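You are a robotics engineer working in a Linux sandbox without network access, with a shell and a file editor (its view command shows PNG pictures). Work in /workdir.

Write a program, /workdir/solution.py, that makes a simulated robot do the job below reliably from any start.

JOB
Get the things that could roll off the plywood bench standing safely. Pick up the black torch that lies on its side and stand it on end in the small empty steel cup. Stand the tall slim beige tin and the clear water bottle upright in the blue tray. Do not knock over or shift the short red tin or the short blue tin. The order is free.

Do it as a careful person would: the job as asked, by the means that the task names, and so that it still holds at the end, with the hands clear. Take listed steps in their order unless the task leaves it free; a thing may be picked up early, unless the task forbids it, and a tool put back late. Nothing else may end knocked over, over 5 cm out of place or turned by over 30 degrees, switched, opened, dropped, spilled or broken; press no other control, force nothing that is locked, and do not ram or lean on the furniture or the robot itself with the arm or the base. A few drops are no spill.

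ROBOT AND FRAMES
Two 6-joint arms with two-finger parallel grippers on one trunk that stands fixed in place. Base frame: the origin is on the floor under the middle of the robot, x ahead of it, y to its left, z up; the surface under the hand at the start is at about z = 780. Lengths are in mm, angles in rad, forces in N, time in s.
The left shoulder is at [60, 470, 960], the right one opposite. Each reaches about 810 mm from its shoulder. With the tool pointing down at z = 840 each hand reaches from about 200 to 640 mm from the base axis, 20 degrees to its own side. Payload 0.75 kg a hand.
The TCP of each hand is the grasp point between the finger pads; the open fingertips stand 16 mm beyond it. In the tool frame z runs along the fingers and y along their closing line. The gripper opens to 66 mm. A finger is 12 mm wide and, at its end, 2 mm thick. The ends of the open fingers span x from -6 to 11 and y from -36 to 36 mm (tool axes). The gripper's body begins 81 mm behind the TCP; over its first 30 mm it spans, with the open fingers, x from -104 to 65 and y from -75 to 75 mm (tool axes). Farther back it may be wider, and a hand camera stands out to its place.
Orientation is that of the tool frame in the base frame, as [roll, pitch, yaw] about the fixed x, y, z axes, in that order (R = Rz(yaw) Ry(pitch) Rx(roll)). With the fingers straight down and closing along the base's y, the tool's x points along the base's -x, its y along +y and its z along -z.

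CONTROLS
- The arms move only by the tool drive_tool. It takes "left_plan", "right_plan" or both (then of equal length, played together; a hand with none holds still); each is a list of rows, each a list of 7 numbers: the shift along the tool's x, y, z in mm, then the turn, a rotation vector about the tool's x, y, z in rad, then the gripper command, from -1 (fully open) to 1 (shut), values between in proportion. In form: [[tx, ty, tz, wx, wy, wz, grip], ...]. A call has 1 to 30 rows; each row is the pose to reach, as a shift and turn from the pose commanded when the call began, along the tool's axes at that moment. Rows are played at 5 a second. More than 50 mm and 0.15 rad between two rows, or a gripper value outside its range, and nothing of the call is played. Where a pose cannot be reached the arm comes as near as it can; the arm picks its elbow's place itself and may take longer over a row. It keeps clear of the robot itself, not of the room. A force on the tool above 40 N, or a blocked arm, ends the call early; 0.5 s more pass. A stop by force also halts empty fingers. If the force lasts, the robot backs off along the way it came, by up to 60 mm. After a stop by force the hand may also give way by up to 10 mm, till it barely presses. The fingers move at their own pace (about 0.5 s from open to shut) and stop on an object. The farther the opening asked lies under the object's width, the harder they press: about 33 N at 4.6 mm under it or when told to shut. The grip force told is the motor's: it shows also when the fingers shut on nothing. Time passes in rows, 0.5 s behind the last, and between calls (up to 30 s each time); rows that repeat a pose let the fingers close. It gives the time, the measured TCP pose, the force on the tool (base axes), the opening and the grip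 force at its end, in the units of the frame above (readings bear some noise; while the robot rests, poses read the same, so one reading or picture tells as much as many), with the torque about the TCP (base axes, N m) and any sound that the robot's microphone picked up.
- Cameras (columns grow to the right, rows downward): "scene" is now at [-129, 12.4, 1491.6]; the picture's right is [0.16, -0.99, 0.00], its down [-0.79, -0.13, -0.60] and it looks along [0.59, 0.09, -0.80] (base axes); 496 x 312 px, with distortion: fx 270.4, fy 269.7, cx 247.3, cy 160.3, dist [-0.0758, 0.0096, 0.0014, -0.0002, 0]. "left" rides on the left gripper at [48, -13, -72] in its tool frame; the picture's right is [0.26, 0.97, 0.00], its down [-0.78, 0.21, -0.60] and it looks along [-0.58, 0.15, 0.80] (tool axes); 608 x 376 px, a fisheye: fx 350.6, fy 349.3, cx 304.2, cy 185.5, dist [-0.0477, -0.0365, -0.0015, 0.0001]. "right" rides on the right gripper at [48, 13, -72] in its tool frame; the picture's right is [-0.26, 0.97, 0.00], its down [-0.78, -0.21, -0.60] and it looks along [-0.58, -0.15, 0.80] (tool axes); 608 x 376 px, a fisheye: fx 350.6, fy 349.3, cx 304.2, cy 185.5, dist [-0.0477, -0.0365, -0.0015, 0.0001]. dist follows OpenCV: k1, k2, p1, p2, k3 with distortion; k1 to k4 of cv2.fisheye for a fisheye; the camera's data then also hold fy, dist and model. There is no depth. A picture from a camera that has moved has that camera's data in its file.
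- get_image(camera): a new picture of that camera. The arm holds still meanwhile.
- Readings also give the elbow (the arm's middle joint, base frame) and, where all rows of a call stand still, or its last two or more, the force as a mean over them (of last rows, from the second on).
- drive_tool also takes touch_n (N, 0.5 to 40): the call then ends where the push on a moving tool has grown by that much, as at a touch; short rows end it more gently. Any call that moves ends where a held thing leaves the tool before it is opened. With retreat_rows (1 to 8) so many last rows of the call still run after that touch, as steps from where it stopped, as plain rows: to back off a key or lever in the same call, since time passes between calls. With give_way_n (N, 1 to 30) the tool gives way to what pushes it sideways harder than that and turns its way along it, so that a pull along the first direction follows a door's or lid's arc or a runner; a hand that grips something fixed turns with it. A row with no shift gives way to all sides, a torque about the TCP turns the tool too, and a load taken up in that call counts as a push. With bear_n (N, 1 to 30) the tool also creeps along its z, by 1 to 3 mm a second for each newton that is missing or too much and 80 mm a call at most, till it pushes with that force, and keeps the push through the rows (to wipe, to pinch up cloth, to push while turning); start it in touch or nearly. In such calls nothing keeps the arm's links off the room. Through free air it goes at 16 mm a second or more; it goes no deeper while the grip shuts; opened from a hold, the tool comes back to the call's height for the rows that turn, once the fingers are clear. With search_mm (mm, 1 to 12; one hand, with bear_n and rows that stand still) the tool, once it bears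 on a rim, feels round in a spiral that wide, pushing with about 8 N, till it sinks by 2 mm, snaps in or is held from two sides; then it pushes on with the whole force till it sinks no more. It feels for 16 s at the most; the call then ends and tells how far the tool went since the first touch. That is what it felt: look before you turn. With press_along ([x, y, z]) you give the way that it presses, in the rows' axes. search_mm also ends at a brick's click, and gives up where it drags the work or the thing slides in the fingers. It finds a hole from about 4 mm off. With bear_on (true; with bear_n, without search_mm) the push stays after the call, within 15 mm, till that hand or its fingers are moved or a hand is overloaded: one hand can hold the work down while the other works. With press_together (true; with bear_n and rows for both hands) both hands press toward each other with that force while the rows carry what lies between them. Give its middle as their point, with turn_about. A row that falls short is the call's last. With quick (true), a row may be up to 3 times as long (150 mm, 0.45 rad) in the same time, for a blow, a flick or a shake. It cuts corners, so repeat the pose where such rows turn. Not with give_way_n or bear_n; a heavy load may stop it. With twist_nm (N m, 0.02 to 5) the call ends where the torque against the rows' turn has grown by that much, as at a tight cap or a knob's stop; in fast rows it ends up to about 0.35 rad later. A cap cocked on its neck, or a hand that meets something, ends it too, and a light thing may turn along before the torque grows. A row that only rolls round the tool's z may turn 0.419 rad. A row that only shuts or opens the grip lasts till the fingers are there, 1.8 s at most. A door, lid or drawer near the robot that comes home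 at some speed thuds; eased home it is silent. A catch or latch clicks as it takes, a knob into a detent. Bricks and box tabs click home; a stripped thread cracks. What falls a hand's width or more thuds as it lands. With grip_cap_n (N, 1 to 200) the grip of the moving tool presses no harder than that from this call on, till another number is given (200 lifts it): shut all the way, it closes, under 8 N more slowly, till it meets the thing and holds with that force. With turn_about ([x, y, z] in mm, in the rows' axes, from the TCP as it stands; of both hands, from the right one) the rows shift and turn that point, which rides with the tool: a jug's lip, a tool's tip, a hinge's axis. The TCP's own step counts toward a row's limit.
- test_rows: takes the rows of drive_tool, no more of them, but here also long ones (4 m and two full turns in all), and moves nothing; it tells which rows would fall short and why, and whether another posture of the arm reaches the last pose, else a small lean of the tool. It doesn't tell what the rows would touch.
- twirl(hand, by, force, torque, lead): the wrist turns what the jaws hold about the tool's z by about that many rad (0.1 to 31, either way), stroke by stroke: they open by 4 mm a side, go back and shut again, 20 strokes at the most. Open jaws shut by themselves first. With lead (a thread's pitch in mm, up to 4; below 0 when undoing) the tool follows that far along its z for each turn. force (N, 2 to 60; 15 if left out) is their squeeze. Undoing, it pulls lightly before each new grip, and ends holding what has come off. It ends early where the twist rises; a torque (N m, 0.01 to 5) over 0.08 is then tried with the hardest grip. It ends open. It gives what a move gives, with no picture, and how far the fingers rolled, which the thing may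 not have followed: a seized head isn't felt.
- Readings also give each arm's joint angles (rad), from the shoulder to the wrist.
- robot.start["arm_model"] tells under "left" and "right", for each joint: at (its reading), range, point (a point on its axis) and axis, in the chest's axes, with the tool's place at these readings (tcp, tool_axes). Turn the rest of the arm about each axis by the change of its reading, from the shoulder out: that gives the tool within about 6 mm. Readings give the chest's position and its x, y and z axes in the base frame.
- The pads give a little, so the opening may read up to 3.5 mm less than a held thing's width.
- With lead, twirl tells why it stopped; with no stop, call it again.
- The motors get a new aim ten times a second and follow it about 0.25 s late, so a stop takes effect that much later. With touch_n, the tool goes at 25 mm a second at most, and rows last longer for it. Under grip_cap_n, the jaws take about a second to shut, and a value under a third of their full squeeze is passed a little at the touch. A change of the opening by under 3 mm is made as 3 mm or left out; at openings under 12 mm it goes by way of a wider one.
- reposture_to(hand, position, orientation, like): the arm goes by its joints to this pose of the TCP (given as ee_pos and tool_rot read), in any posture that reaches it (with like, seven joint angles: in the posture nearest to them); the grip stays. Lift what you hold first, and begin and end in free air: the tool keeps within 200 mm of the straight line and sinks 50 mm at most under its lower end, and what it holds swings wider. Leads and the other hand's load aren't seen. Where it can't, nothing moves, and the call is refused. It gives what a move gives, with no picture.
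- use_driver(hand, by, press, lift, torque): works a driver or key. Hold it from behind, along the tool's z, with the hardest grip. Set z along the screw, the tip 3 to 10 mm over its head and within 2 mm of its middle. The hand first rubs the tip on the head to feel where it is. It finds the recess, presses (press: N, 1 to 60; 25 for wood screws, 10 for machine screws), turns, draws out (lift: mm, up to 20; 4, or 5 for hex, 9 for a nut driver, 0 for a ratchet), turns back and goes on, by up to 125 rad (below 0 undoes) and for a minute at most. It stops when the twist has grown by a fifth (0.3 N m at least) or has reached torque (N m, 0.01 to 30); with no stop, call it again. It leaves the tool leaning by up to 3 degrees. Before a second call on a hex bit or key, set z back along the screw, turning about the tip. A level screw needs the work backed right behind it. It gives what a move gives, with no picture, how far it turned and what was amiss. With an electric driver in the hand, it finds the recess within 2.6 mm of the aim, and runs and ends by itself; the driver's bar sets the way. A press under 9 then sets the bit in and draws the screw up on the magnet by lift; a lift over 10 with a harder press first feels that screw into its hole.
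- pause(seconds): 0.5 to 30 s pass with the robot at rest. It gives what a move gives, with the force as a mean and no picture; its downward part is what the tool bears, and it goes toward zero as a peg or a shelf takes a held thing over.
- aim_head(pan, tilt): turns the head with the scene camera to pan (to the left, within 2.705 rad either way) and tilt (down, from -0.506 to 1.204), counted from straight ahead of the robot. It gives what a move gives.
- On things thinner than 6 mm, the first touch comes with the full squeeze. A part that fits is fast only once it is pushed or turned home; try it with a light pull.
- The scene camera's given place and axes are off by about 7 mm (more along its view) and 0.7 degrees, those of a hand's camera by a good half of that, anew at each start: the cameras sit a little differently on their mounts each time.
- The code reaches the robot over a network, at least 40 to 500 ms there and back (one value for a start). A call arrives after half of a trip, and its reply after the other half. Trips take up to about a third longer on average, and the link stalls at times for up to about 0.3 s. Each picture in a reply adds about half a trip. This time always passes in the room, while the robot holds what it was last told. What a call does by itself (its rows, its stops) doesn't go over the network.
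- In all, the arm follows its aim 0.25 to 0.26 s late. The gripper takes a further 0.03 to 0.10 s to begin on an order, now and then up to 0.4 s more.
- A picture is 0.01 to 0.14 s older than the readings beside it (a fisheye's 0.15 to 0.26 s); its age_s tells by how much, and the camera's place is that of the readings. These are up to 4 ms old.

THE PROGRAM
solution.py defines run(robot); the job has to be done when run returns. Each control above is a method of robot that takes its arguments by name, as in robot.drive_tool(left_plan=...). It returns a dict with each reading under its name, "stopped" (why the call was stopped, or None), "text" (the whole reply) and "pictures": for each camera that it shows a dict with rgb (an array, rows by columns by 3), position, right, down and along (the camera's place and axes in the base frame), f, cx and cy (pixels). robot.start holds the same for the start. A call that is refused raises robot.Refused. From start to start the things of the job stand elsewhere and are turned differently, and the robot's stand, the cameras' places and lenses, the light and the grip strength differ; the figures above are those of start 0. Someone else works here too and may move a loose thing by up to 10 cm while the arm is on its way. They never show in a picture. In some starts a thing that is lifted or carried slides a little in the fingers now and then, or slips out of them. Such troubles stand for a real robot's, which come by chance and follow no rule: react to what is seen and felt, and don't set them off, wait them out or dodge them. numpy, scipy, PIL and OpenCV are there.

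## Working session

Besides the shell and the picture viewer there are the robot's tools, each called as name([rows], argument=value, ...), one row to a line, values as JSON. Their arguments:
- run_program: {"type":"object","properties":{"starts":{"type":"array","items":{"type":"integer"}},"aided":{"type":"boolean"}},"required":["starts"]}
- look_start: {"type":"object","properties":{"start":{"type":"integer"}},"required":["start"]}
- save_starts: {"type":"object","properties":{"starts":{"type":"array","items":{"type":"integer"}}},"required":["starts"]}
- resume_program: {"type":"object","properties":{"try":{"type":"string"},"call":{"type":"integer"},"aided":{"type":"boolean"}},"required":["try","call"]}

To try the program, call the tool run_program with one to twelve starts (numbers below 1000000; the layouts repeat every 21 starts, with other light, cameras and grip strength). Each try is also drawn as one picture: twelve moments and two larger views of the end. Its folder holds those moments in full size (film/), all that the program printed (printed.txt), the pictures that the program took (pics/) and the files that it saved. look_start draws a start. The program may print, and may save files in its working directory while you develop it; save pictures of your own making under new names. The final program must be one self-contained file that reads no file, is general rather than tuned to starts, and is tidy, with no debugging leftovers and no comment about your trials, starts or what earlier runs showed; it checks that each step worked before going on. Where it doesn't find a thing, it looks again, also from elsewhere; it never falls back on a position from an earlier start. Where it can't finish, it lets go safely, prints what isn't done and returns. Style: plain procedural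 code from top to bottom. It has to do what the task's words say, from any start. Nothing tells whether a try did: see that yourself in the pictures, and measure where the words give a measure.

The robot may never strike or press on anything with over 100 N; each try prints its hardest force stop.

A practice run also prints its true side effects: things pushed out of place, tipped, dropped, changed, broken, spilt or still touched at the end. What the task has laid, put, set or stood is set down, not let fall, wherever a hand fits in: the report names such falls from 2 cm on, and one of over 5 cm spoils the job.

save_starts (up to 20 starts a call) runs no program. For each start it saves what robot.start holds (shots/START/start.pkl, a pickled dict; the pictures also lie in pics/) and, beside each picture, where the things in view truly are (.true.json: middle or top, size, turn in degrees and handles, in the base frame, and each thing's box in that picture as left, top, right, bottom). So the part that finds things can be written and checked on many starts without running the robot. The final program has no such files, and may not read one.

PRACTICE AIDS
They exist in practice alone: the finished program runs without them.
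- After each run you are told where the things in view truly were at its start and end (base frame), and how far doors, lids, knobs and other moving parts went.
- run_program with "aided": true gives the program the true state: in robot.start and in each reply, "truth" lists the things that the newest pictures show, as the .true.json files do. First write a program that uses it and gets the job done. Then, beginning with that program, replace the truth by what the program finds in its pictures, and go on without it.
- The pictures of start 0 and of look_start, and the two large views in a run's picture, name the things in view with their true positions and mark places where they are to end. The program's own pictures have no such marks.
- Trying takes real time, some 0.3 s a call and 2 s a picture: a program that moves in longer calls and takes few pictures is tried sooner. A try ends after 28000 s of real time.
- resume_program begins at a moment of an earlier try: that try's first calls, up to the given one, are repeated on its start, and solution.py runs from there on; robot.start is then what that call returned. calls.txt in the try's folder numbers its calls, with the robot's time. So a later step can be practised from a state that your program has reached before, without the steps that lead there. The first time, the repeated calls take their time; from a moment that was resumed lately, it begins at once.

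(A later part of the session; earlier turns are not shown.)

```bash
cd /workdir; mkdir -p v; cat > mont.py <<'E'
import sys,cv2,numpy as np
def mont(files,out,cols,scale=1.0,label=True):
    ims=[]
    for f in files:
        im=cv2.imread(f) if isinstance(f,str) else f
        if scale!=1: im=cv2.resize(im,None,fx=scale,fy=scale,interpolation=cv2.INTER_CUBIC if scale>1 else cv2.INTER_AREA)
        if label and isinstance(f,str): cv2.putText(im,'/'.join(f.split('/')[-3:]),(3,12),0,0.4,(0,255,255),1)
        ims.append(im)
    H=max(i.shape[0] for i in ims);W=max(i.shape[1] for i in ims)
    rows=(len(ims)+cols-1)//cols
    M=np.zeros((rows*H,cols*W,3),np.uint8)
    for k,i in enumerate(ims):
        r,c=divmod(k,cols); M[r*H:r*H+i.shape[0],c*W:c*W+i.shape[1]]=i
    cv2.imwrite(out,M)
if __name__=='__main__':
    mont(sys.argv[4:],sys.argv[1],int(sys.argv[2]),float(sys.argv[3]))
E
python3 mont.py v/a.png 3 1.2 $(for i in 0 1 2 3 4 5 6 7 8; do echo shots/$i/pics/000_scene.png; done); python3 mont.py v/b.png 1 3 shots/0/pics/000_scene.png;  python3 mont.py v/c.png 1 2 shots/0/pics/000_left.png shots/0/pics/000_right.png
```

```text
(no output)
```

View /workdir/v/a.png

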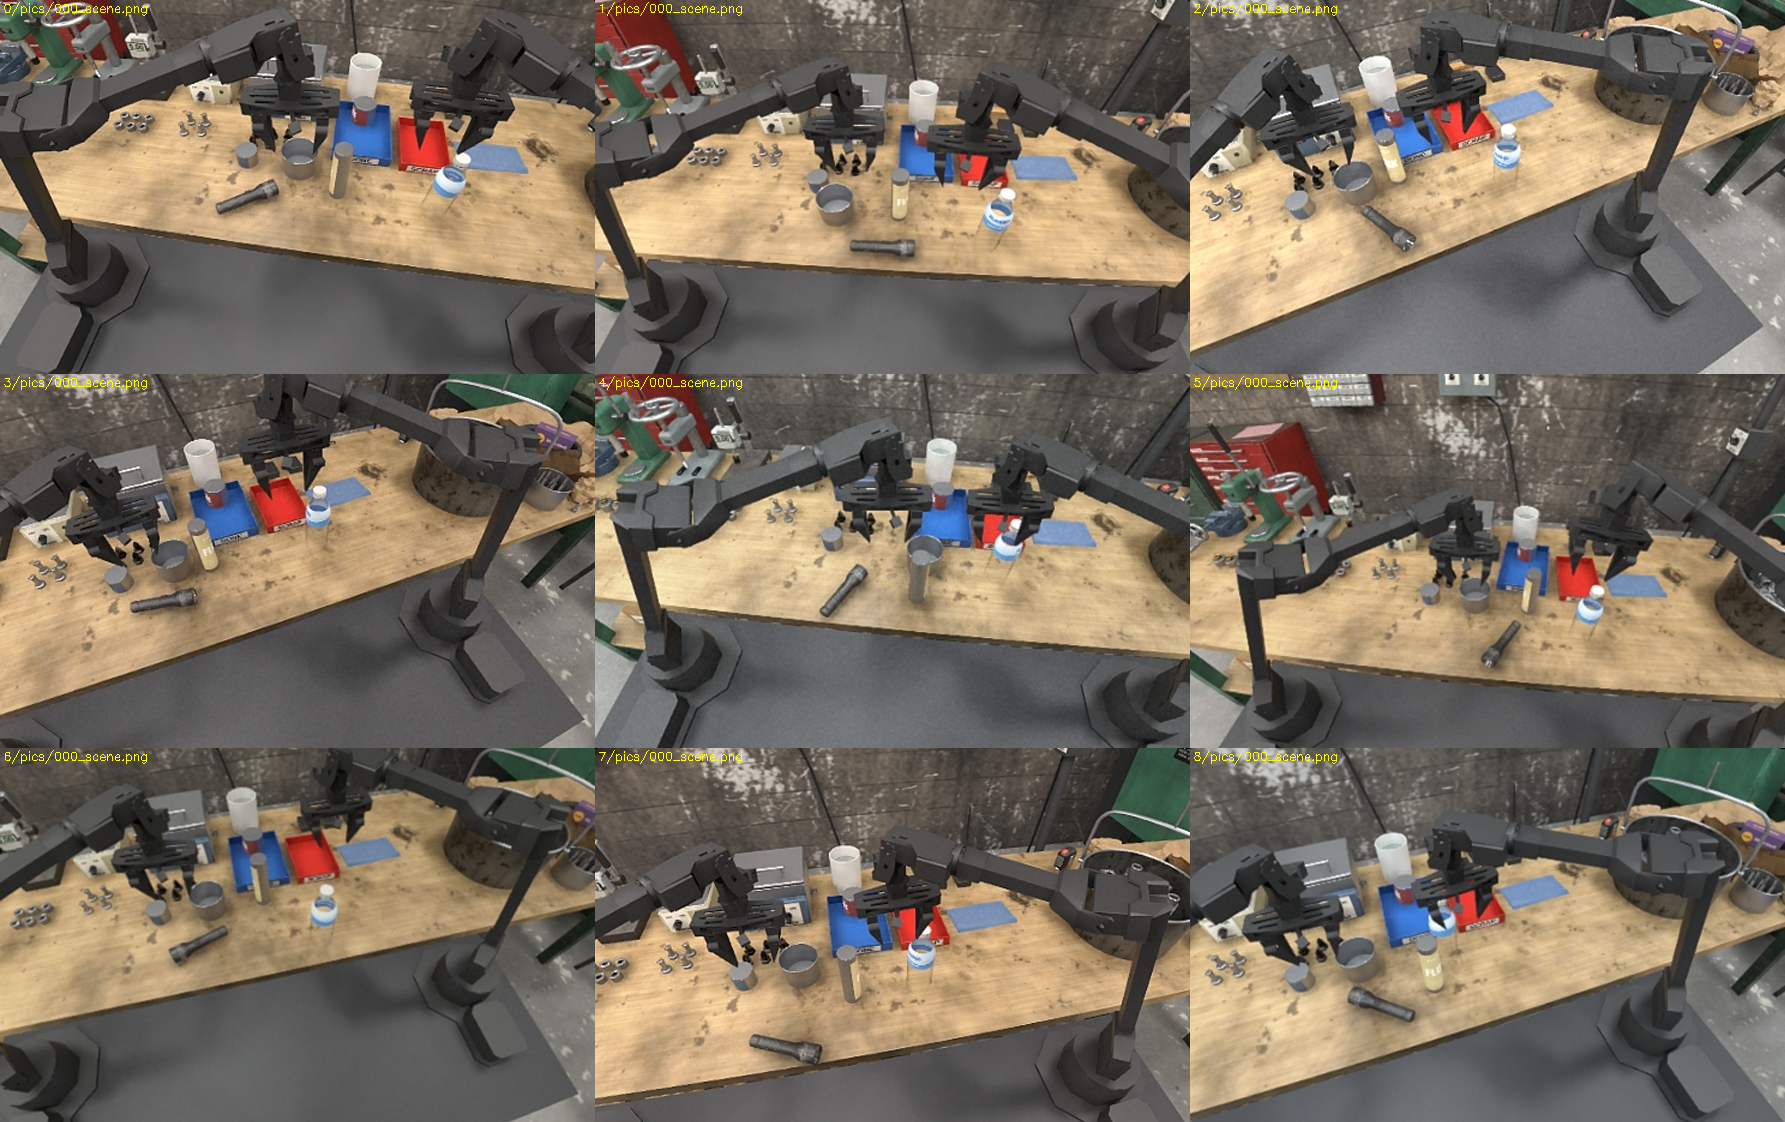

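View /workdir/v/b.png

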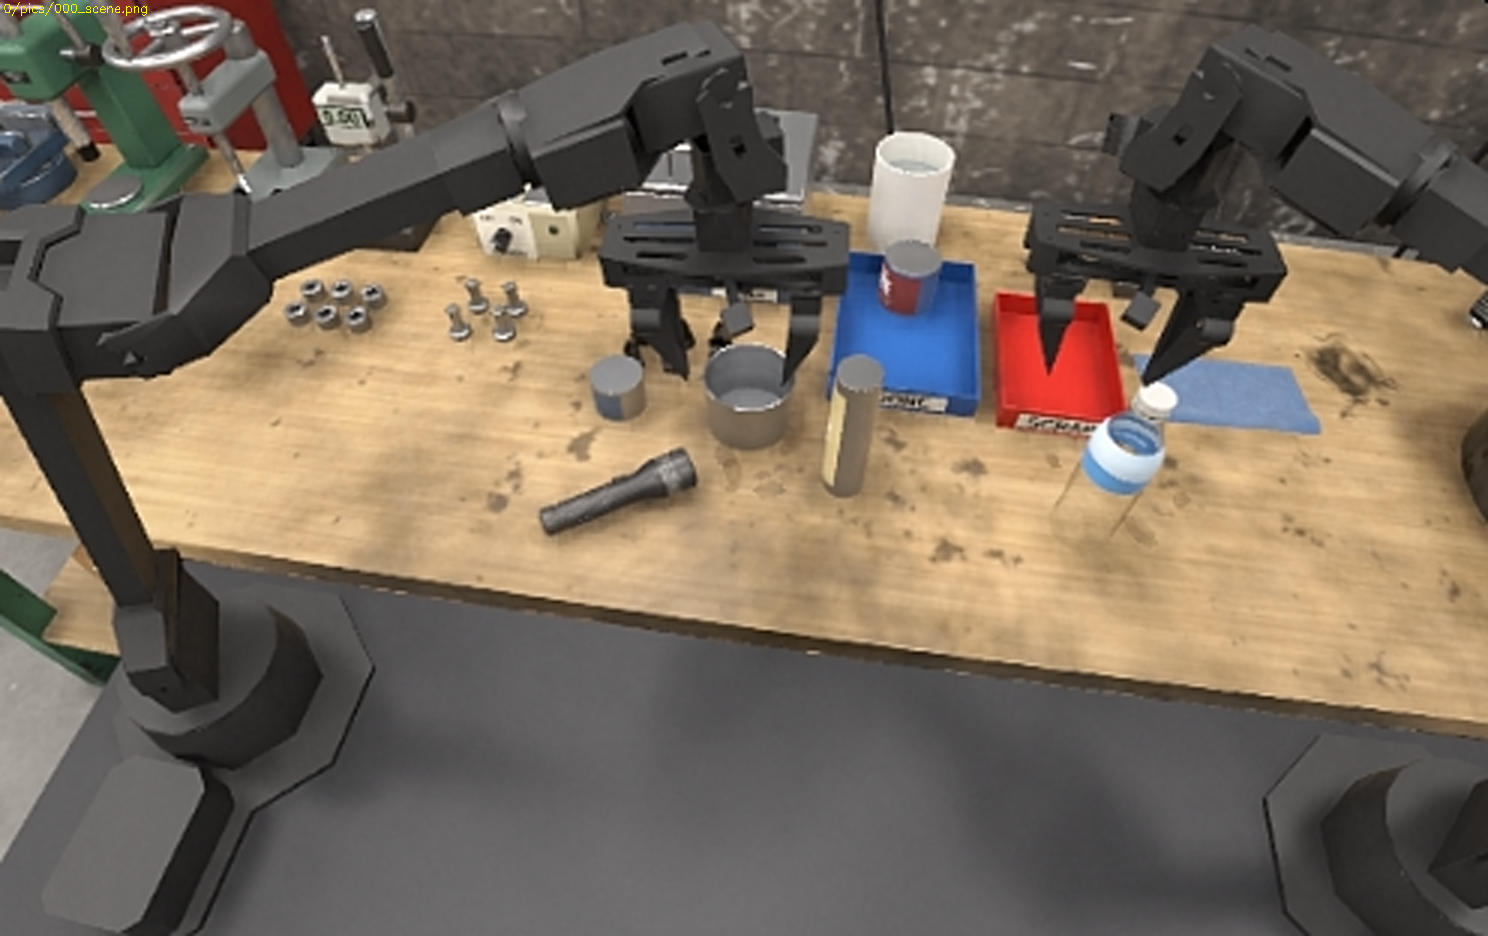

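View /workdir/v/c.png

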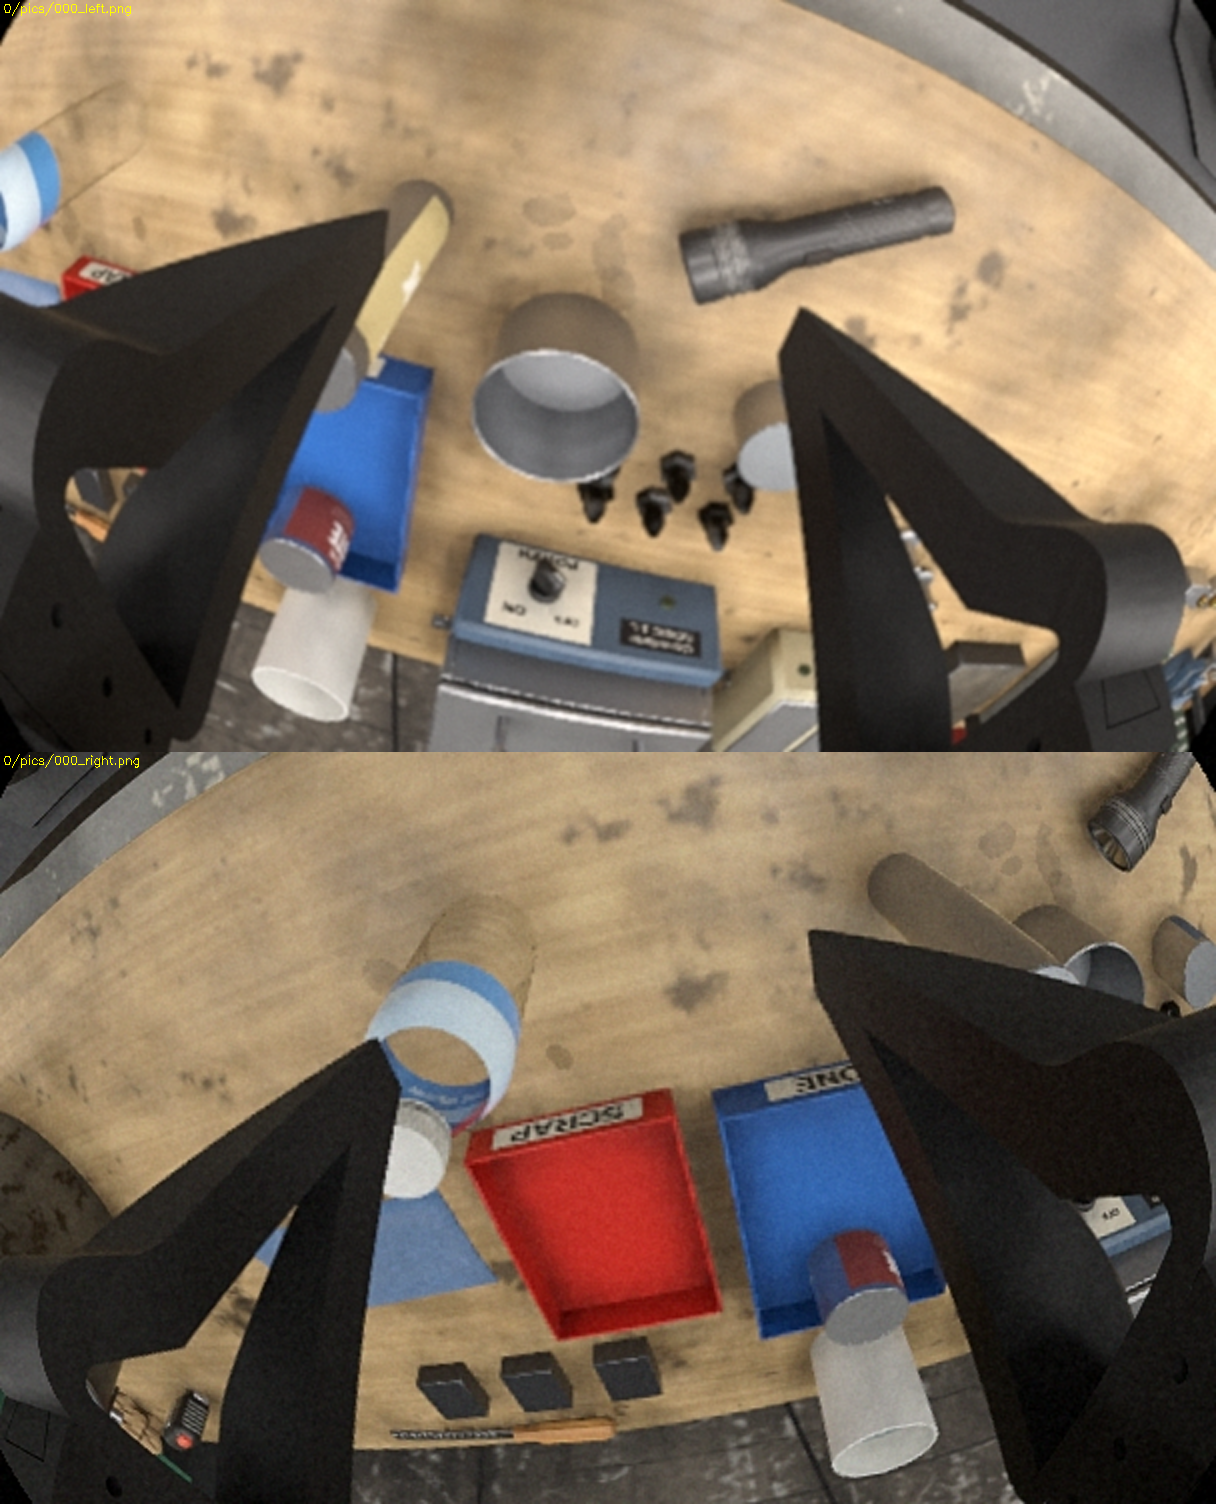

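```bash
cd /workdir; cat > lib.py <<'E'
import numpy as np, cv2, pickle, json
from scipy.spatial.transform import Rotation as Rot
def cam_of(p):
    R=np.array([p['right'],p['down'],p['along']],float).T
    u,_,vt=np.linalg.svd(R)
    return dict(R=u@vt,t=np.array(p['position'],float),f=np.array([p['f'],p['fy']]),c=np.array([p['cx'],p['cy']]),d=np.array(p['dist'],float),fish=p['model']=='fisheye',rgb=p['rgb'])
def project(cam,P):
    q=(np.asarray(P,float)-cam['t'])@cam['R']; d=cam['d']
    if cam['fish']:
        r=np.hypot(q[...,0],q[...,1])+1e-9; th=np.minimum(np.arctan2(r,q[...,2]),1.3); t2=th*th
        s=th*(1+t2*(d[0]+t2*(d[1]+t2*(d[2]+t2*d[3]))))/r
        xy=q[...,:2]*s[...,None]
    else:
        z=np.maximum(q[...,2],1e-3); x=q[...,0]/z;y=q[...,1]/z; r2=np.minimum(x*x+y*y,3); k=1+r2*(d[0]+r2*(d[1]+r2*d[4]))
        xy=np.stack([x*k+2*d[2]*x*y+d[3]*(r2+2*x*x),y*k+d[2]*(r2+2*y*y)+2*d[3]*x*y],-1)
    return xy*cam['f']+cam['c']
def rays(cam,uv):
    uv=np.asarray(uv,float); K=np.array([[cam['f'][0],0,cam['c'][0]],[0,cam['f'][1],cam['c'][1]],[0,0,1]])
    p=uv.reshape(-1,1,2)
    n=(cv2.fisheye.undistortPoints(p,K,cam['d'][:4]) if cam['fish'] else cv2.undistortPoints(p,K,cam['d'])).reshape(-1,2)
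    v=np.c_[n,np.ones(len(n))]; v/=np.linalg.norm(v,axis=1)[:,None]
    return (v@cam['R'].T).reshape(uv.shape[:-1]+(3,))
def onplane(cam,uv,z=780):
    v=rays(cam,uv); return cam['t']+v*((z-cam['t'][2])/v[...,2])[...,None]
def ortho(cam,x0=150,x1=850,y0=-550,y1=550,res=1.5,z=780):
    X,Y=np.meshgrid(np.arange(x1,x0,-res),np.arange(y1,y0,-res),indexing='ij')
    uv=project(cam,np.stack([X,Y,np.full_like(X,z)],-1)).astype(np.float32)
    return cv2.remap(cam['rgb'],uv[...,0],uv[...,1],cv2.INTER_CUBIC)
def start(s): return pickle.load(open(f'/workdir/shots/{s}/start.pkl','rb'))
def truth(s,c=None):
    T={}
    for cc in ([c] if c else ['scene','left','right']):
        for t in json.load(open(f'/workdir/shots/{s}/pics/000_{cc}.true.json'))['things']: T[t['name']]=t
    return T
def save(n,rgb): cv2.imwrite('/workdir/v/'+n+'.png',rgb[...,::-1])
E
python3 -c "
from lib import *
rows=[]
for s in [0,21]:
    d=start(s); T=truth(s); r=[]
    for c in ['scene','left','right']:
        o=ortho(cam_of(d['pictures'][c]),y0=-450,y1=450).copy()
        for n,t in T.items():
            if 'size' in t: cv2.circle(o,(int((450-t['centre'][1])/1.5),int((850-t['centre'][0])/1.5)),int(t['size'][1]/3),(0,255,0),1)
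        r.append(o)
    rows.append(np.hstack(r))
save('a',np.vstack(rows))
"
```

```text
(no output)
```

View /workdir/v/a.png

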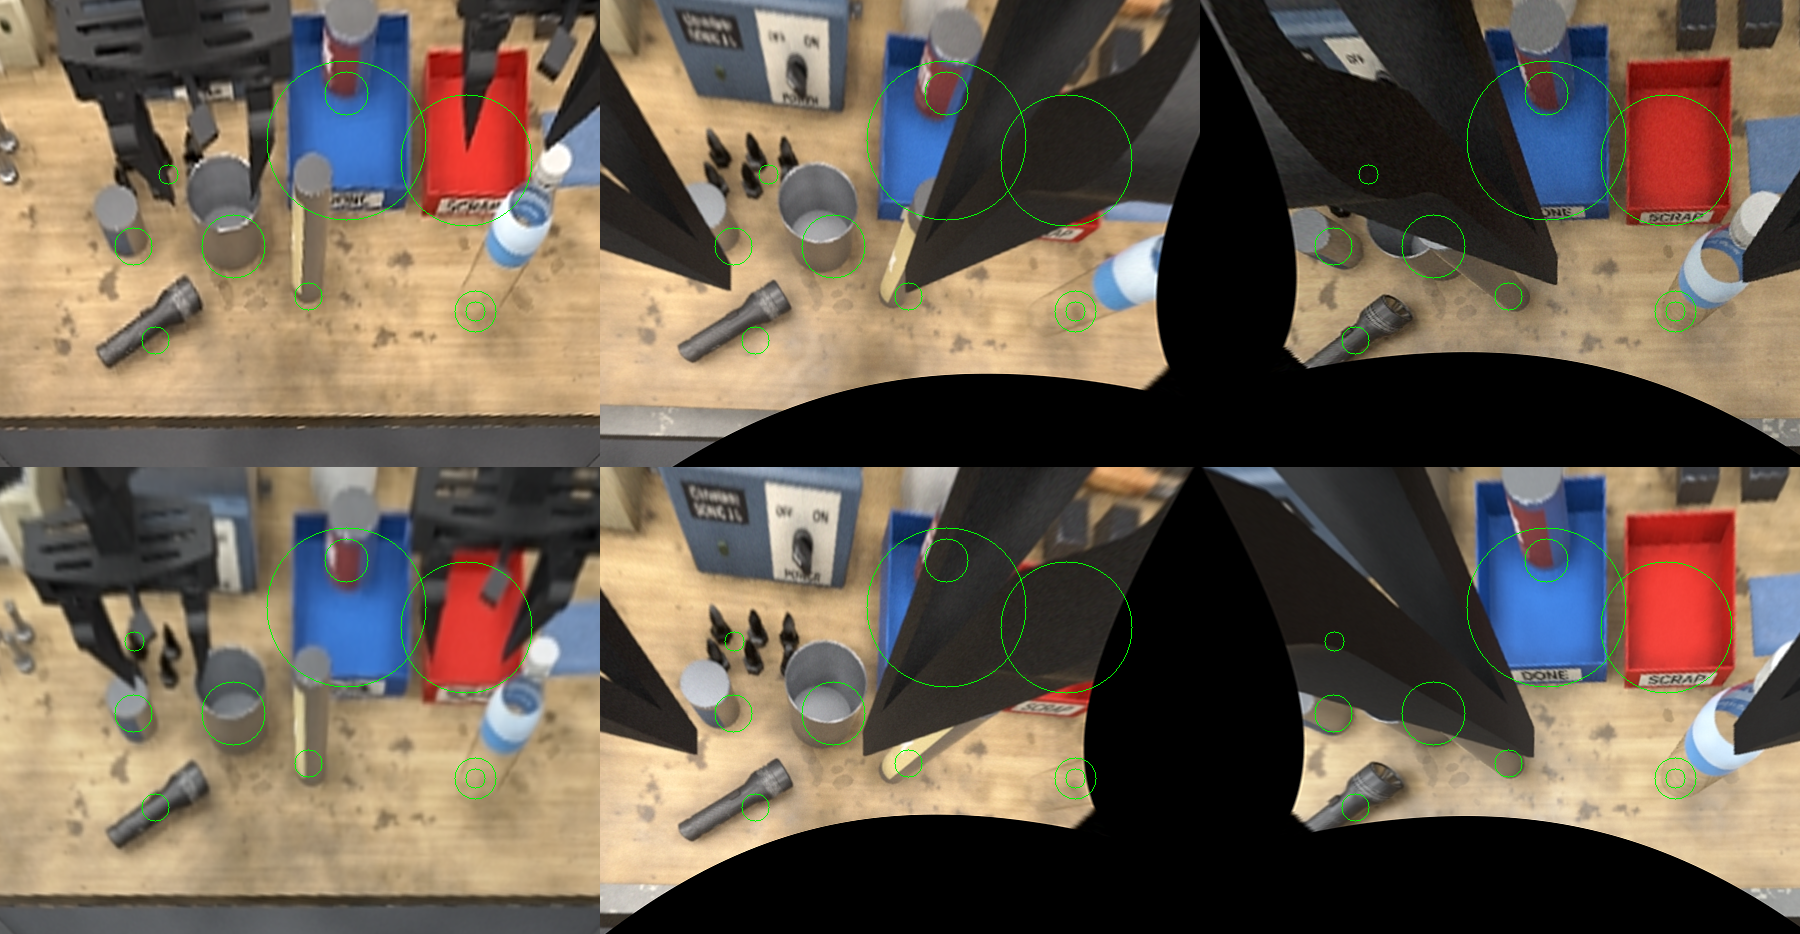

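```bash
cd /workdir; cat > kin.py <<'E'
import numpy as np
from scipy.spatial.transform import Rotation as Rot
SIDE={'left':1,'right':-1}
def rz(a): c,s=np.cos(a),np.sin(a); return np.array([[c,-s,0],[s,c,0],[0,0,1.]])
def ry(a): c,s=np.cos(a),np.sin(a); return np.array([[c,0,s],[0,1,0],[-s,0,c]])
L1=np.hypot(300,60);A1=np.arctan2(60,300);L2=300.;L3=200.
def fk(h,q):
    s=SIDE[h]; S=np.array([60,470*s,960.])
    R=rz(-s*q[0])@ry(q[1]); E=S+R@np.array([60,0,300.]); R=R@ry(q[2]); W=E+R[:,2]*L2
    R=R@rz(-s*q[3])@ry(q[4])@rz(-s*q[5])
    return W+R[:,2]*L3,R
def ik(h,p,R,flip=False):
    s=SIDE[h]; S=np.array([60,470*s,960.]); w=p-R[:,2]*L3-S
    az=np.arctan2(w[1],w[0]); r=np.hypot(w[0],w[1]); D=np.hypot(r,w[2])
    c=(D*D-L1*L1-L2*L2)/(2*L1*L2)
    if abs(c)>1: return None
    e=np.arccos(c); a=np.arctan2(r,w[2])-np.arctan2(L2*np.sin(e),L1+L2*np.cos(e))
    q1=a-A1; q2=e+A1
    M=(rz(az)@ry(q1+q2)).T@R
    b=np.arccos(np.clip(M[2,2],-1,1)); g=-1 if flip else 1
    return np.array([-s*az,q1,q2,-s*np.arctan2(g*M[1,2],g*M[0,2]),g*b,-s*np.arctan2(g*M[2,1],-g*M[2,0])])
def orient(az,pitch,roll=0):
    return rz(az)@ry(np.pi-pitch)@rz(roll)
def q7(q): return [float(x) for x in [q[0],q[1],0,q[2],q[3],q[4],q[5]]]
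def q6(q): return np.array(q)[[0,1,3,4,5,6]]
E
python3 -c "
from kin import *;from lib import *
for s in range(3):
  d=start(s)
  for h in SIDE:
    p,R=fk(h,q6(d[h+'_joint angles'])); print(p.round(1),d[h+'_ee_pos'],Rot.from_matrix(R).as_euler('xyz').round(3),d[h+'_tool_rot'],ik(h,p,R).round(3),d[h+'_joint angles'])
"
cat > solution.py <<E
$(cat kin.py)
import pickle,time
def run(robot):
    log=[]
    def do(name,**k):
        t=time.time()
        try: r=getattr(robot,name)(**k)
        except robot.Refused as e:
            print('refused',name,k,e); return None
        log.append((name,k,r))
        if len(log)<8: print(name,k,list(r.keys()),list(r['pictures'].keys()),r['text'])
        return r
    def go(h,q):
        p,R=fk(h,q)
        r=do('reposture_to',hand=h,position=p.tolist(),orientation=Rot.from_matrix(R).as_euler('xyz').tolist(),like=q7(q))
        if r: print(h,'cmd',p.round(1),'err',(r[h+'_ee_pos']-p).round(1),'dq',np.degrees(q6(r[h+'_joint angles'])-q).round(2),r[h+'_force'],r['stopped'],r['clock'])
        return r
    do('aim_head',pan=0.0,tilt=0.92)
    do('drive_tool',left_plan=[[0,0,-20,0,0,0,-1]])
    park=np.array([0.1,-0.3,1.5,0,1.4,0])
    for h in SIDE: go(h,park)
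    do('get_image',camera='scene')
    for h in SIDE:
        s=SIDE[h]
        for (x,y,z,pitch,roll) in [(330,150,1060,0,0),(330,150,1060,0,1.0),(330,150,1060,0,-1.0),(400,0,1060,0,0),(400,0,1060,0.5,2.9),(400,0,1060,0.5,-2.9),(400,0,1060,0.9,2.9),(560,0,1060,0.8,2.9),(560,0,1060,1.3,2.9),(560,0,1060,1.5,-2.9),(330,150,1060,0,0)]:
            y*=s; az=np.arctan2(y-470*s,x-60); R=orient(az,pitch,roll)
            qs=[ik(h,np.array([x,y,z]),R,f) for f in (0,1)]
            if qs[0] is None: print('no ik',x,y,z,pitch); continue
            q=min(qs,key=lambda q:abs(q[3]))
            go(h,q); do('pause',seconds=0.5); do('get_image',camera=h); do('get_image',camera='scene')
        go(h,park)
    pickle.dump(log,open('log.pkl','wb'))
E
```

```text
[ 276.6   88.8 1079.7] [276.6, 89.3, 1080.3] [ 3.131 -0.006  3.14 ] [3.131, -0.005, 3.14] [ 1.054  0.297  1.105 -0.     1.752  1.052] [1.054, 0.297, 0.0, 1.105, 0.0, 1.752, 1.052]
[ 309.8 -172.  1087.9] [309.6, -172.5, 1088.3] [-3.134 -0.007 -3.138] [-3.133, -0.005, -3.14] [ 0.873  0.112  1.337 -0.     1.703  0.869] [0.873, 0.112, 0.0, 1.337, 0.0, 1.703, 0.869]
[ 335.5  112.7 1035.7] [335.2, 113.0, 1035.6] [ 3.135 -0.008  3.142] [3.133, -0.007, 3.142] [0.913 0.328 1.206 0.002 1.618 0.913] [0.913, 0.328, 0.0, 1.206, 0.002, 1.618, 0.913]
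[ 269.4 -107.4 1067.7] [269.2, -108.2, 1068.2] [-3.133 -0.005 -3.139] [-3.133, -0.005, -3.14] [1.047 0.213 1.267 0.    1.672 1.044] [1.047, 0.213, 0.0, 1.267, 0.0, 1.672, 1.044]
[ 350.1   57.3 1034. ] [349.9, 57.4, 1035.0] [ 3.128 -0.009  3.14 ] [3.129, -0.007, 3.141] [ 0.958  0.571  0.819 -0.     1.768  0.956] [0.958, 0.571, 0.0, 0.819, 0.0, 1.768, 0.956]
[ 312.1 -167.6 1058.7] [311.7, -167.9, 1058.3] [-3.135 -0.005 -3.139] [-3.135, -0.005, -3.138] [0.876 0.12  1.424 0.    1.606 0.873] [0.876, 0.12, 0.0, 1.424, 0.0, 1.606, 0.873]
```

run_program(starts=[0], aided=true)

```text
start 0: the program ran to its end; ended at 94 s after 87 calls; force stops 0; side effects: none; picture: runs/003_start0/film.png
truly, at the start (base frame, mm): torch middle [340.0, 217.0, 802.0], turned -57.0 degrees; counting cup middle [480.0, 100.0, 815.0], turned -180.0 degrees; flux tin middle [405.0, -13.0, 865.0], turned 133.0 degrees; blue tray middle [640.0, -70.0, 797.0], turned -90.0 degrees; water bottle middle [383.0, -263.0, 881.0], turned 79.0 degrees; paste tin middle [710.0, -70.0, 818.0], turned -180.0 degrees; lid middle [383.0, -263.0, 980.0], turned 79.0 degrees; tips tin middle [480.0, 250.0, 805.0], turned -180.0 degrees; greasy nozzle middle [547.0, 202.0, 800.0], turned -66.0 degrees; greasy nozzle middle [543.0, 251.0, 800.0], turned -58.0 degrees; red tray middle [610.0, -250.0, 797.0], turned -90.0 degrees; greasy nozzle middle [588.0, 151.0, 800.0], turned -2.0 degrees; greasy nozzle middle [588.0, 197.0, 800.0], turned 119.0 degrees
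truly, at the end (base frame, mm): torch middle [340.0, 217.0, 802.0], turned -57.0 degrees; counting cup middle [480.0, 100.0, 815.0], turned -180.0 degrees; flux tin middle [405.0, -13.0, 865.0], turned 133.0 degrees; blue tray middle [640.0, -70.0, 797.0], turned -90.0 degrees; water bottle middle [383.0, -263.0, 881.0], turned 79.0 degrees; paste tin middle [710.0, -70.0, 818.0], turned -180.0 degrees; lid middle [383.0, -263.0, 980.0], turned 79.0 degrees; magnetised punch middle [570.0, 422.0, 802.0], turned -83.0 degrees; magnetised punch middle [564.0, 479.0, 802.0], turned -25.0 degrees; tips tin middle [480.0, 250.0, 805.0], turned -180.0 degrees
truly, parts that move: height comparator lever turns from 0 (shut) to 70 (open) degrees: -0 at the start, -0 to -0 on the way, -0 at the end; ultrasonic cleaner power switch turns from 0 (shut) to 90 (open) degrees: 0 at the start, 0 to 0 on the way, 0 at the end; ultrasonic cleaner lid turns from 0 (shut) to 105 (open) degrees: -0 at the start, -0 to -0 on the way, -0 at the end
 None 9.8
left cmd [ 330.  150. 1060.] err [-0.1  1.5 -5.1] dq [-0.05  0.46  0.4   0.    0.13 -0.29] [-7.0, 9.9, -6.5] None 13.2
no ik 400 0 1060 0
left cmd [ 400.   -0. 1060.] err [-0.4  2.3 -8.7] dq [-0.15  0.4   0.86  0.   -0.09  0.06] [-3.5, 4.5, 0.9] None 18.0
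left cmd [ 400.   -0. 1060.] err [ 0.1  0.7 -9. ] dq [-0.03  0.69  0.35 -0.11  0.02 -0.34] [-6.6, 10.0, -4.3] None 24.3
left cmd [ 400.   -0. 1060.] err [  2.4  -2.4 -24.8] dq [-0.03  2.52 -0.28  0.    0.54  0.17] [7.6, -11.2, -1.0] None 30.5
left cmd [ 560.   -0. 1060.] err [ -1.9  -0.8 -11.8] dq [ 0.09  0.49  0.94  0.11 -0.14 -0.34] [-24.4, 22.5, -11.1] None 33.6
left cmd [ 560.   -0. 1060.] err [  1.4  -4.4 -34.2] dq [ 0.14  3.   -0.45 -2.18  0.8   2.18] [18.2, -17.9, -0.4] None 36.7
left cmd [ 560.    0. 1060.] err [  1.2  -1.8 -18.5] dq [ 0.09  1.54 -0.14 -0.11  0.46 -0.57] [9.2, -8.5, 1.8] None 42.9
left cmd [ 330.  150. 1060.] err [  1.9  -0.9 -20.6] dq [-0.05  2.35  0.69 -0.11 -0.38  0.4 ] [0.0, 0.8, -9.1] None 47.0
left cmd [ 409.6  434.9 1201.7] err [ 5.1 -1.7 -9.2] dq [ 0.29  1.6  -0.23 -0.11  0.4  -0.11] [11.3, -1.7, 10.5] None 49.9
right cmd [ 330. -150. 1060.] err [ 0.2 -2.6 -5.8] dq [-0.23  0.06  1.09  0.   -0.5  -0.11] [-11.6, -14.8, -10.1] None 51.5
right cmd [ 330. -150. 1060.] err [-0.6 -2.  -6. ] dq [-0.17  0.35  0.63  0.    0.02 -0.57] [-11.9, -14.6, -9.2] None 54.3
right cmd [ 330. -150. 1060.] err [-0.4 -1.2 -5.4] dq [-0.05  0.46  0.4   0.    0.02  0.29] [-9.0, -10.8, -6.9] None 57.7
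no ik 400 0 1060 0
right cmd [ 400.    0. 1060.] err [-0.  -3.  -9.2] dq [-0.2   0.46  0.75  0.11  0.19 -0.34] [-9.4, -14.4, -5.2] None 62.5
right cmd [ 400.    0. 1060.] err [ 0.7 -1.1 -8.6] dq [-0.15  0.69  0.35 -0.11  0.02  0.34] [-7.4, -11.4, -5.6] None 68.8
right cmd [ 400.    0. 1060.] err [  2.6   2.6 -25.4] dq [-0.03  2.75 -0.39 -0.11  0.54 -0.17] [13.5, 17.3, 2.1] None 75.0
right cmd [ 560.    0. 1060.] err [ -1.6   1.2 -11.9] dq [ 0.14  0.77  0.31 -0.    0.26  0.06] [-25.8, -24.1, -11.6] None 78.0
right cmd [ 560.    0. 1060.] err [  2.9   3.4 -35.3] dq [-0.03  3.12 -0.62  3.5   0.91 -3.44] [20.3, 17.2, -1.2] None 81.0
right cmd [ 560.    0. 1060.] err [  2.2   0.9 -19.9] dq [-0.14  1.71 -0.14 -0.29  0.12  0.74] [10.7, 10.0, 1.8] None 87.2
right cmd [ 330. -150. 1060.] err [  1.8   0.4 -20.5] dq [-0.17  2.35  0.69  0.11 -0.1  -0.29] [-1.1, -2.6, -10.0] None 91.4
right cmd [ 409.6 -434.9 1201.7] err [ 5.4  1.8 -9.6] dq [ 0.29  1.49 -0.06 -0.11  0.17 -0.17] [13.3, 1.9, 13.8] None 94.2
```

```bash
cd /workdir; ls runs/003_start0 runs/003_start0/pics | head -40; head -c 5000 runs/003_start0/printed.txt; head -5 runs/003_start0/calls.txt
```

```text
runs/003_start0:
calls.txt
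film
film.png
log.pkl
pics
printed.txt
solution.py

runs/003_start0/pics:
000_left.json
000_left.png
000_right.json
000_right.png
000_scene.json
000_scene.png
006_scene.json
006_scene.png
009_left.json
009_left.png
010_scene.json
010_scene.png
013_left.json
013_left.png
014_scene.json
014_scene.png
017_left.json
017_left.png
018_scene.json
018_scene.png
021_left.json
021_left.png
022_scene.json
022_scene.png
026_left.json
026_left.png
027_scene.json
027_scene.png
031_left.json
031_left.png
aim_head {'pan': 0.0, 'tilt': 0.92} ['stopped', 'text', 'clock', 'left_ee_pos', 'left_tool_rot', 'left_force', 'left_ft_torque', 'left_gripper_width', 'left_grip_force', 'left_joint angles', 'left_elbow', 'right_ee_pos', 'right_tool_rot', 'right_force', 'right_ft_torque', 'right_gripper_width', 'right_grip_force', 'right_joint angles', 'right_elbow', 'chest position', 'chest axes', 'head pan, tilt', 'truth', 'pictures'] [] clock: 1.2
left_ee_pos: [276.6, 89.3, 1080.4]
left_tool_rot: [3.131, -0.005, 3.14]
left_force: [-3.4, 7.4, -5.8]
left_ft_torque: [-0.4, -0.15, 0.01]
left_gripper_width: 66.1
left_grip_force: 0.1
left_joint angles: [1.054, 0.297, 0.0, 1.105, 0.0, 1.752, 1.052]
left_elbow: [132.1, 344.1, 1230.0]
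right_ee_pos: [309.2, -172.2, 1088.3]
right_tool_rot: [-3.133, -0.005, -3.138]
right_force: [-0.3, 0.2, -0.2]
right_ft_torque: [-0.03, -0.11, -0.02]
right_gripper_width: 66.1
right_grip_force: 0.1
right_joint angles: [0.874, 0.112, 0.0, 1.337, 0.0, 1.703, 0.869]
right_elbow: [119.2, -399.1, 1251.1]
chest position: [-0.1, -0.1, 960.0]
chest axes: [[1.0, 0.0, 0.0], [0.0, 1.0, 0.0], [0.0, 0.0, 1.0]]
head pan, tilt: [0.0, 0.92]
drive_tool {'left_plan': [[0, 0, -20, 0, 0, 0, -1]]} ['stopped', 'text', 'clock', 'left_ee_pos', 'left_tool_rot', 'left_force', 'left_ft_torque', 'left_gripper_width', 'left_grip_force', 'left_joint angles', 'left_elbow', 'right_ee_pos', 'right_tool_rot', 'right_force', 'right_ft_torque', 'right_gripper_width', 'right_grip_force', 'right_joint angles', 'right_elbow', "left joints allow a turn about the tool's z of", 'chest position', 'chest axes', 'head pan, tilt', 'truth', 'pictures'] [] clock: 1.9
left_ee_pos: [275.2, 91.7, 1102.2]
left_tool_rot: [3.136, -0.002, 3.14]
left_force: [-9.5, 19.1, -11.7]
left_ft_torque: [-0.41, -0.11, -0.01]
left_gripper_width: 66.1
left_grip_force: 0.0
left_joint angles: [1.054, 0.3, 0.0, 1.025, 0.0, 1.822, 1.052]
left_elbow: [131.9, 343.0, 1228.8]
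right_ee_pos: [309.2, -172.2, 1088.3]
right_tool_rot: [-3.133, -0.005, -3.138]
right_force: [-0.2, 1.4, 0.7]
right_ft_torque: [0.02, -0.09, -0.05]
right_gripper_width: 66.1
right_grip_force: 0.1
right_joint angles: [0.874, 0.112, 0.0, 1.337, 0.0, 1.703, 0.869]
right_elbow: [119.2, -399.1, 1251.1]
left joints allow a turn about the tool's z of: [4.014, -1.92]
chest position: [-0.1, -0.1, 960.0]
chest axes: [[1.0, 0.0, 0.0], [0.0, 1.0, 0.0], [0.0, 0.0, 1.0]]
head pan, tilt: [0.0, 0.92]
reposture_to {'hand': 'left', 'position': [409.6207104453399, 434.9209206631846, 1201.6617348065747], 'orientation': [3.141592653589793, 0.541592653589793, 3.0415926535897935], 'like': [0.1, -0.3, 0.0, 1.5, 0.0, 1.4, 0.0]} ['stopped', 'text', 'clock', 'left_ee_pos', 'left_tool_rot', 'left_force', 'left_ft_torque', 'left_gripper_width', 'left_grip_force', 'left_joint angles', 'left_elbow', 'right_ee_pos', 'right_tool_rot', 'right_force', 'right_ft_torque', 'right_gripper_width', 'right_grip_force', 'right_joint angles', 'right_elbow', 'chest position', 'chest axes', 'head pan, tilt', 'truth', 'pictures'] [] clock: 3.7
left_ee_pos: [414.1, 433.4, 1192.7]
left_tool_rot: [-3.14, 0.508, 3.04]
left_force: [12.6, -2.2, 12.0]
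left_ft_torque: [0.14, 0.4, 0.0]
left_gripper_width: 66.1
left_grip_force: 0.1
left_joint angles: [0.103, -0.271, 0.0, 1.492, 0.0, 1.412, 0.002]
left_elbow: [37.0, 472.0, 1265.2]
right_ee_pos: [309.3, -172.3, 1088.3]
right_tool_rot: [-3.133, -0.007, -3.138]
right_force: [0.3, 0.4, 0.2]
right_ft_torque: [-0.03, -0.12, -0.04]
right_gripper_width: 66.1
right_grip_force: 0.1
right_joint angles: [0.874, 0.112, 0.0, 1.337, 0.0, 1.703, 0.869]
right_elbow: [120.0, -399.1, 1251.1]
chest position: [-0.1, -0.1, 960.0]
chest axes: [[1.0, 0.0001, 0.0], [-0.0001, 1.0, 0.0], [0.0, 0.0, 1.0]]
head pan, tilt: [0.0, 0.92]
left cmd [ 409.6  434.9 1201.7] err [ 4.5 -1.5 -9. ] dq [ 0.17  1.66 -0.46  0.    0.69  0.11] [12.6, -2.2, 12.0] None 3.7
reposture_to {'hand': 'right', 'position': [409.6207104453399, -434.9209206631846, 1201.6617348065747], 'orientation': [-3.141592653589793, 0.541592653589793, -3.0415926535897935], 'like': [0.1, -0.3, 0.0, 1.5, 0.0, 1.4, 0.0]} ['stopped', 'text', 'clock', 'left_ee_pos', 'left_tool_rot', 'left_force', 'left_ft_torque', 'left_gripper_width', 'left_grip_force', 'left_joint angles', 'left_elbow', 'right_ee_pos', 'right_tool_rot', 'right_force', 'right_ft_torque', 'right_gripper_width', 'right_grip_force', 'right_joint angles', 'right_elbow', 'chest position', 'chest axes', 'head pan, tilt', 'truth', 'pictures'] [] clock: 5.3
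left_ee_pos: [414.6, 433.9, 1192.4]
left_tool_rot: [-3.14, 0.511, 3.042]
left_force: [12.5, -2.0, 11.2]
left_ft_torque: [-0.07, 0.47, 0.01]
left_gripper_width: 66.1
left_grip_force: 0.0
left_joint angles: [0.101, -0.272, 0.0, 1.497, 0.0, 1.405, 0.0]
left_elbow: [37.0, 472.0, 1265.2]
right_ee_pos: [415.0, -433.0, 1192.1]
right_tool_rot: [3.138, 0.51, -3.044]
right_force: [14.0, 2.1, 13.1]
right_ft_torque: [-0.09, 0.39, -0.05]
right_gripper_width: 66.1
right_grip_force: 0.1
ri1 1.2 s aim_head
2 1.9 s drive_tool
3 3.7 s reposture_to
4 5.3 s reposture_to
5 5.4 s get_image
```

View /workdir/runs/003_start0/film.png

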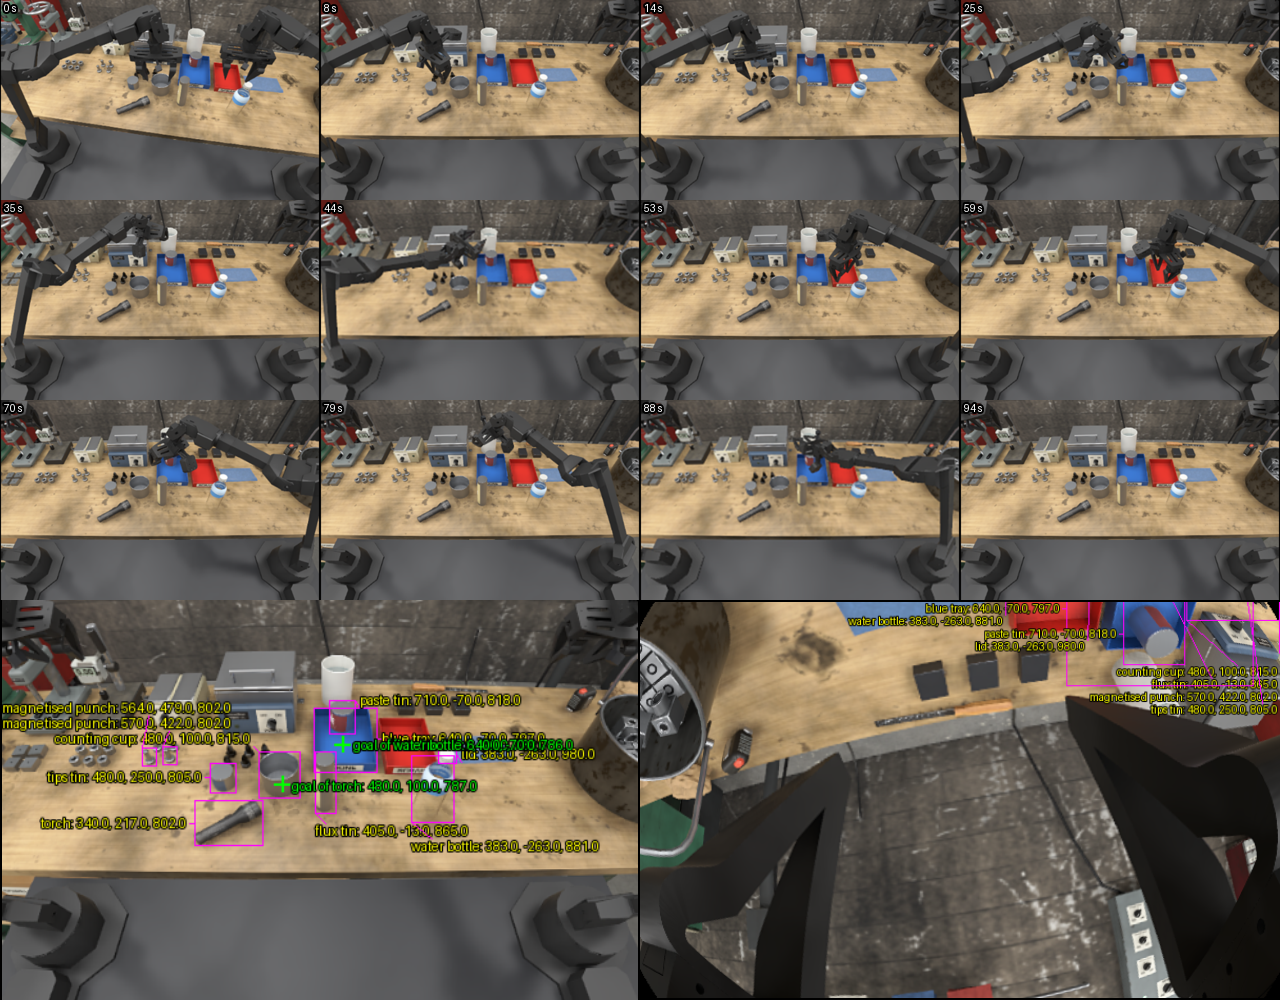

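```bash
cd /workdir; python3 mont.py v/a.png 3 1 $(ls runs/003_start0/pics/0*_left.png | tail -n +2)  runs/003_start0/pics/0[5-6]*_right.png; python3 -c "
import cv2
im=cv2.imread('runs/003_start0/pics/006_scene.png'); cv2.imwrite('v/b.png',cv2.resize(im[20:220,60:440],None,fx=4,fy=4,interpolation=cv2.INTER_CUBIC))"
```

```text
(no output)
```

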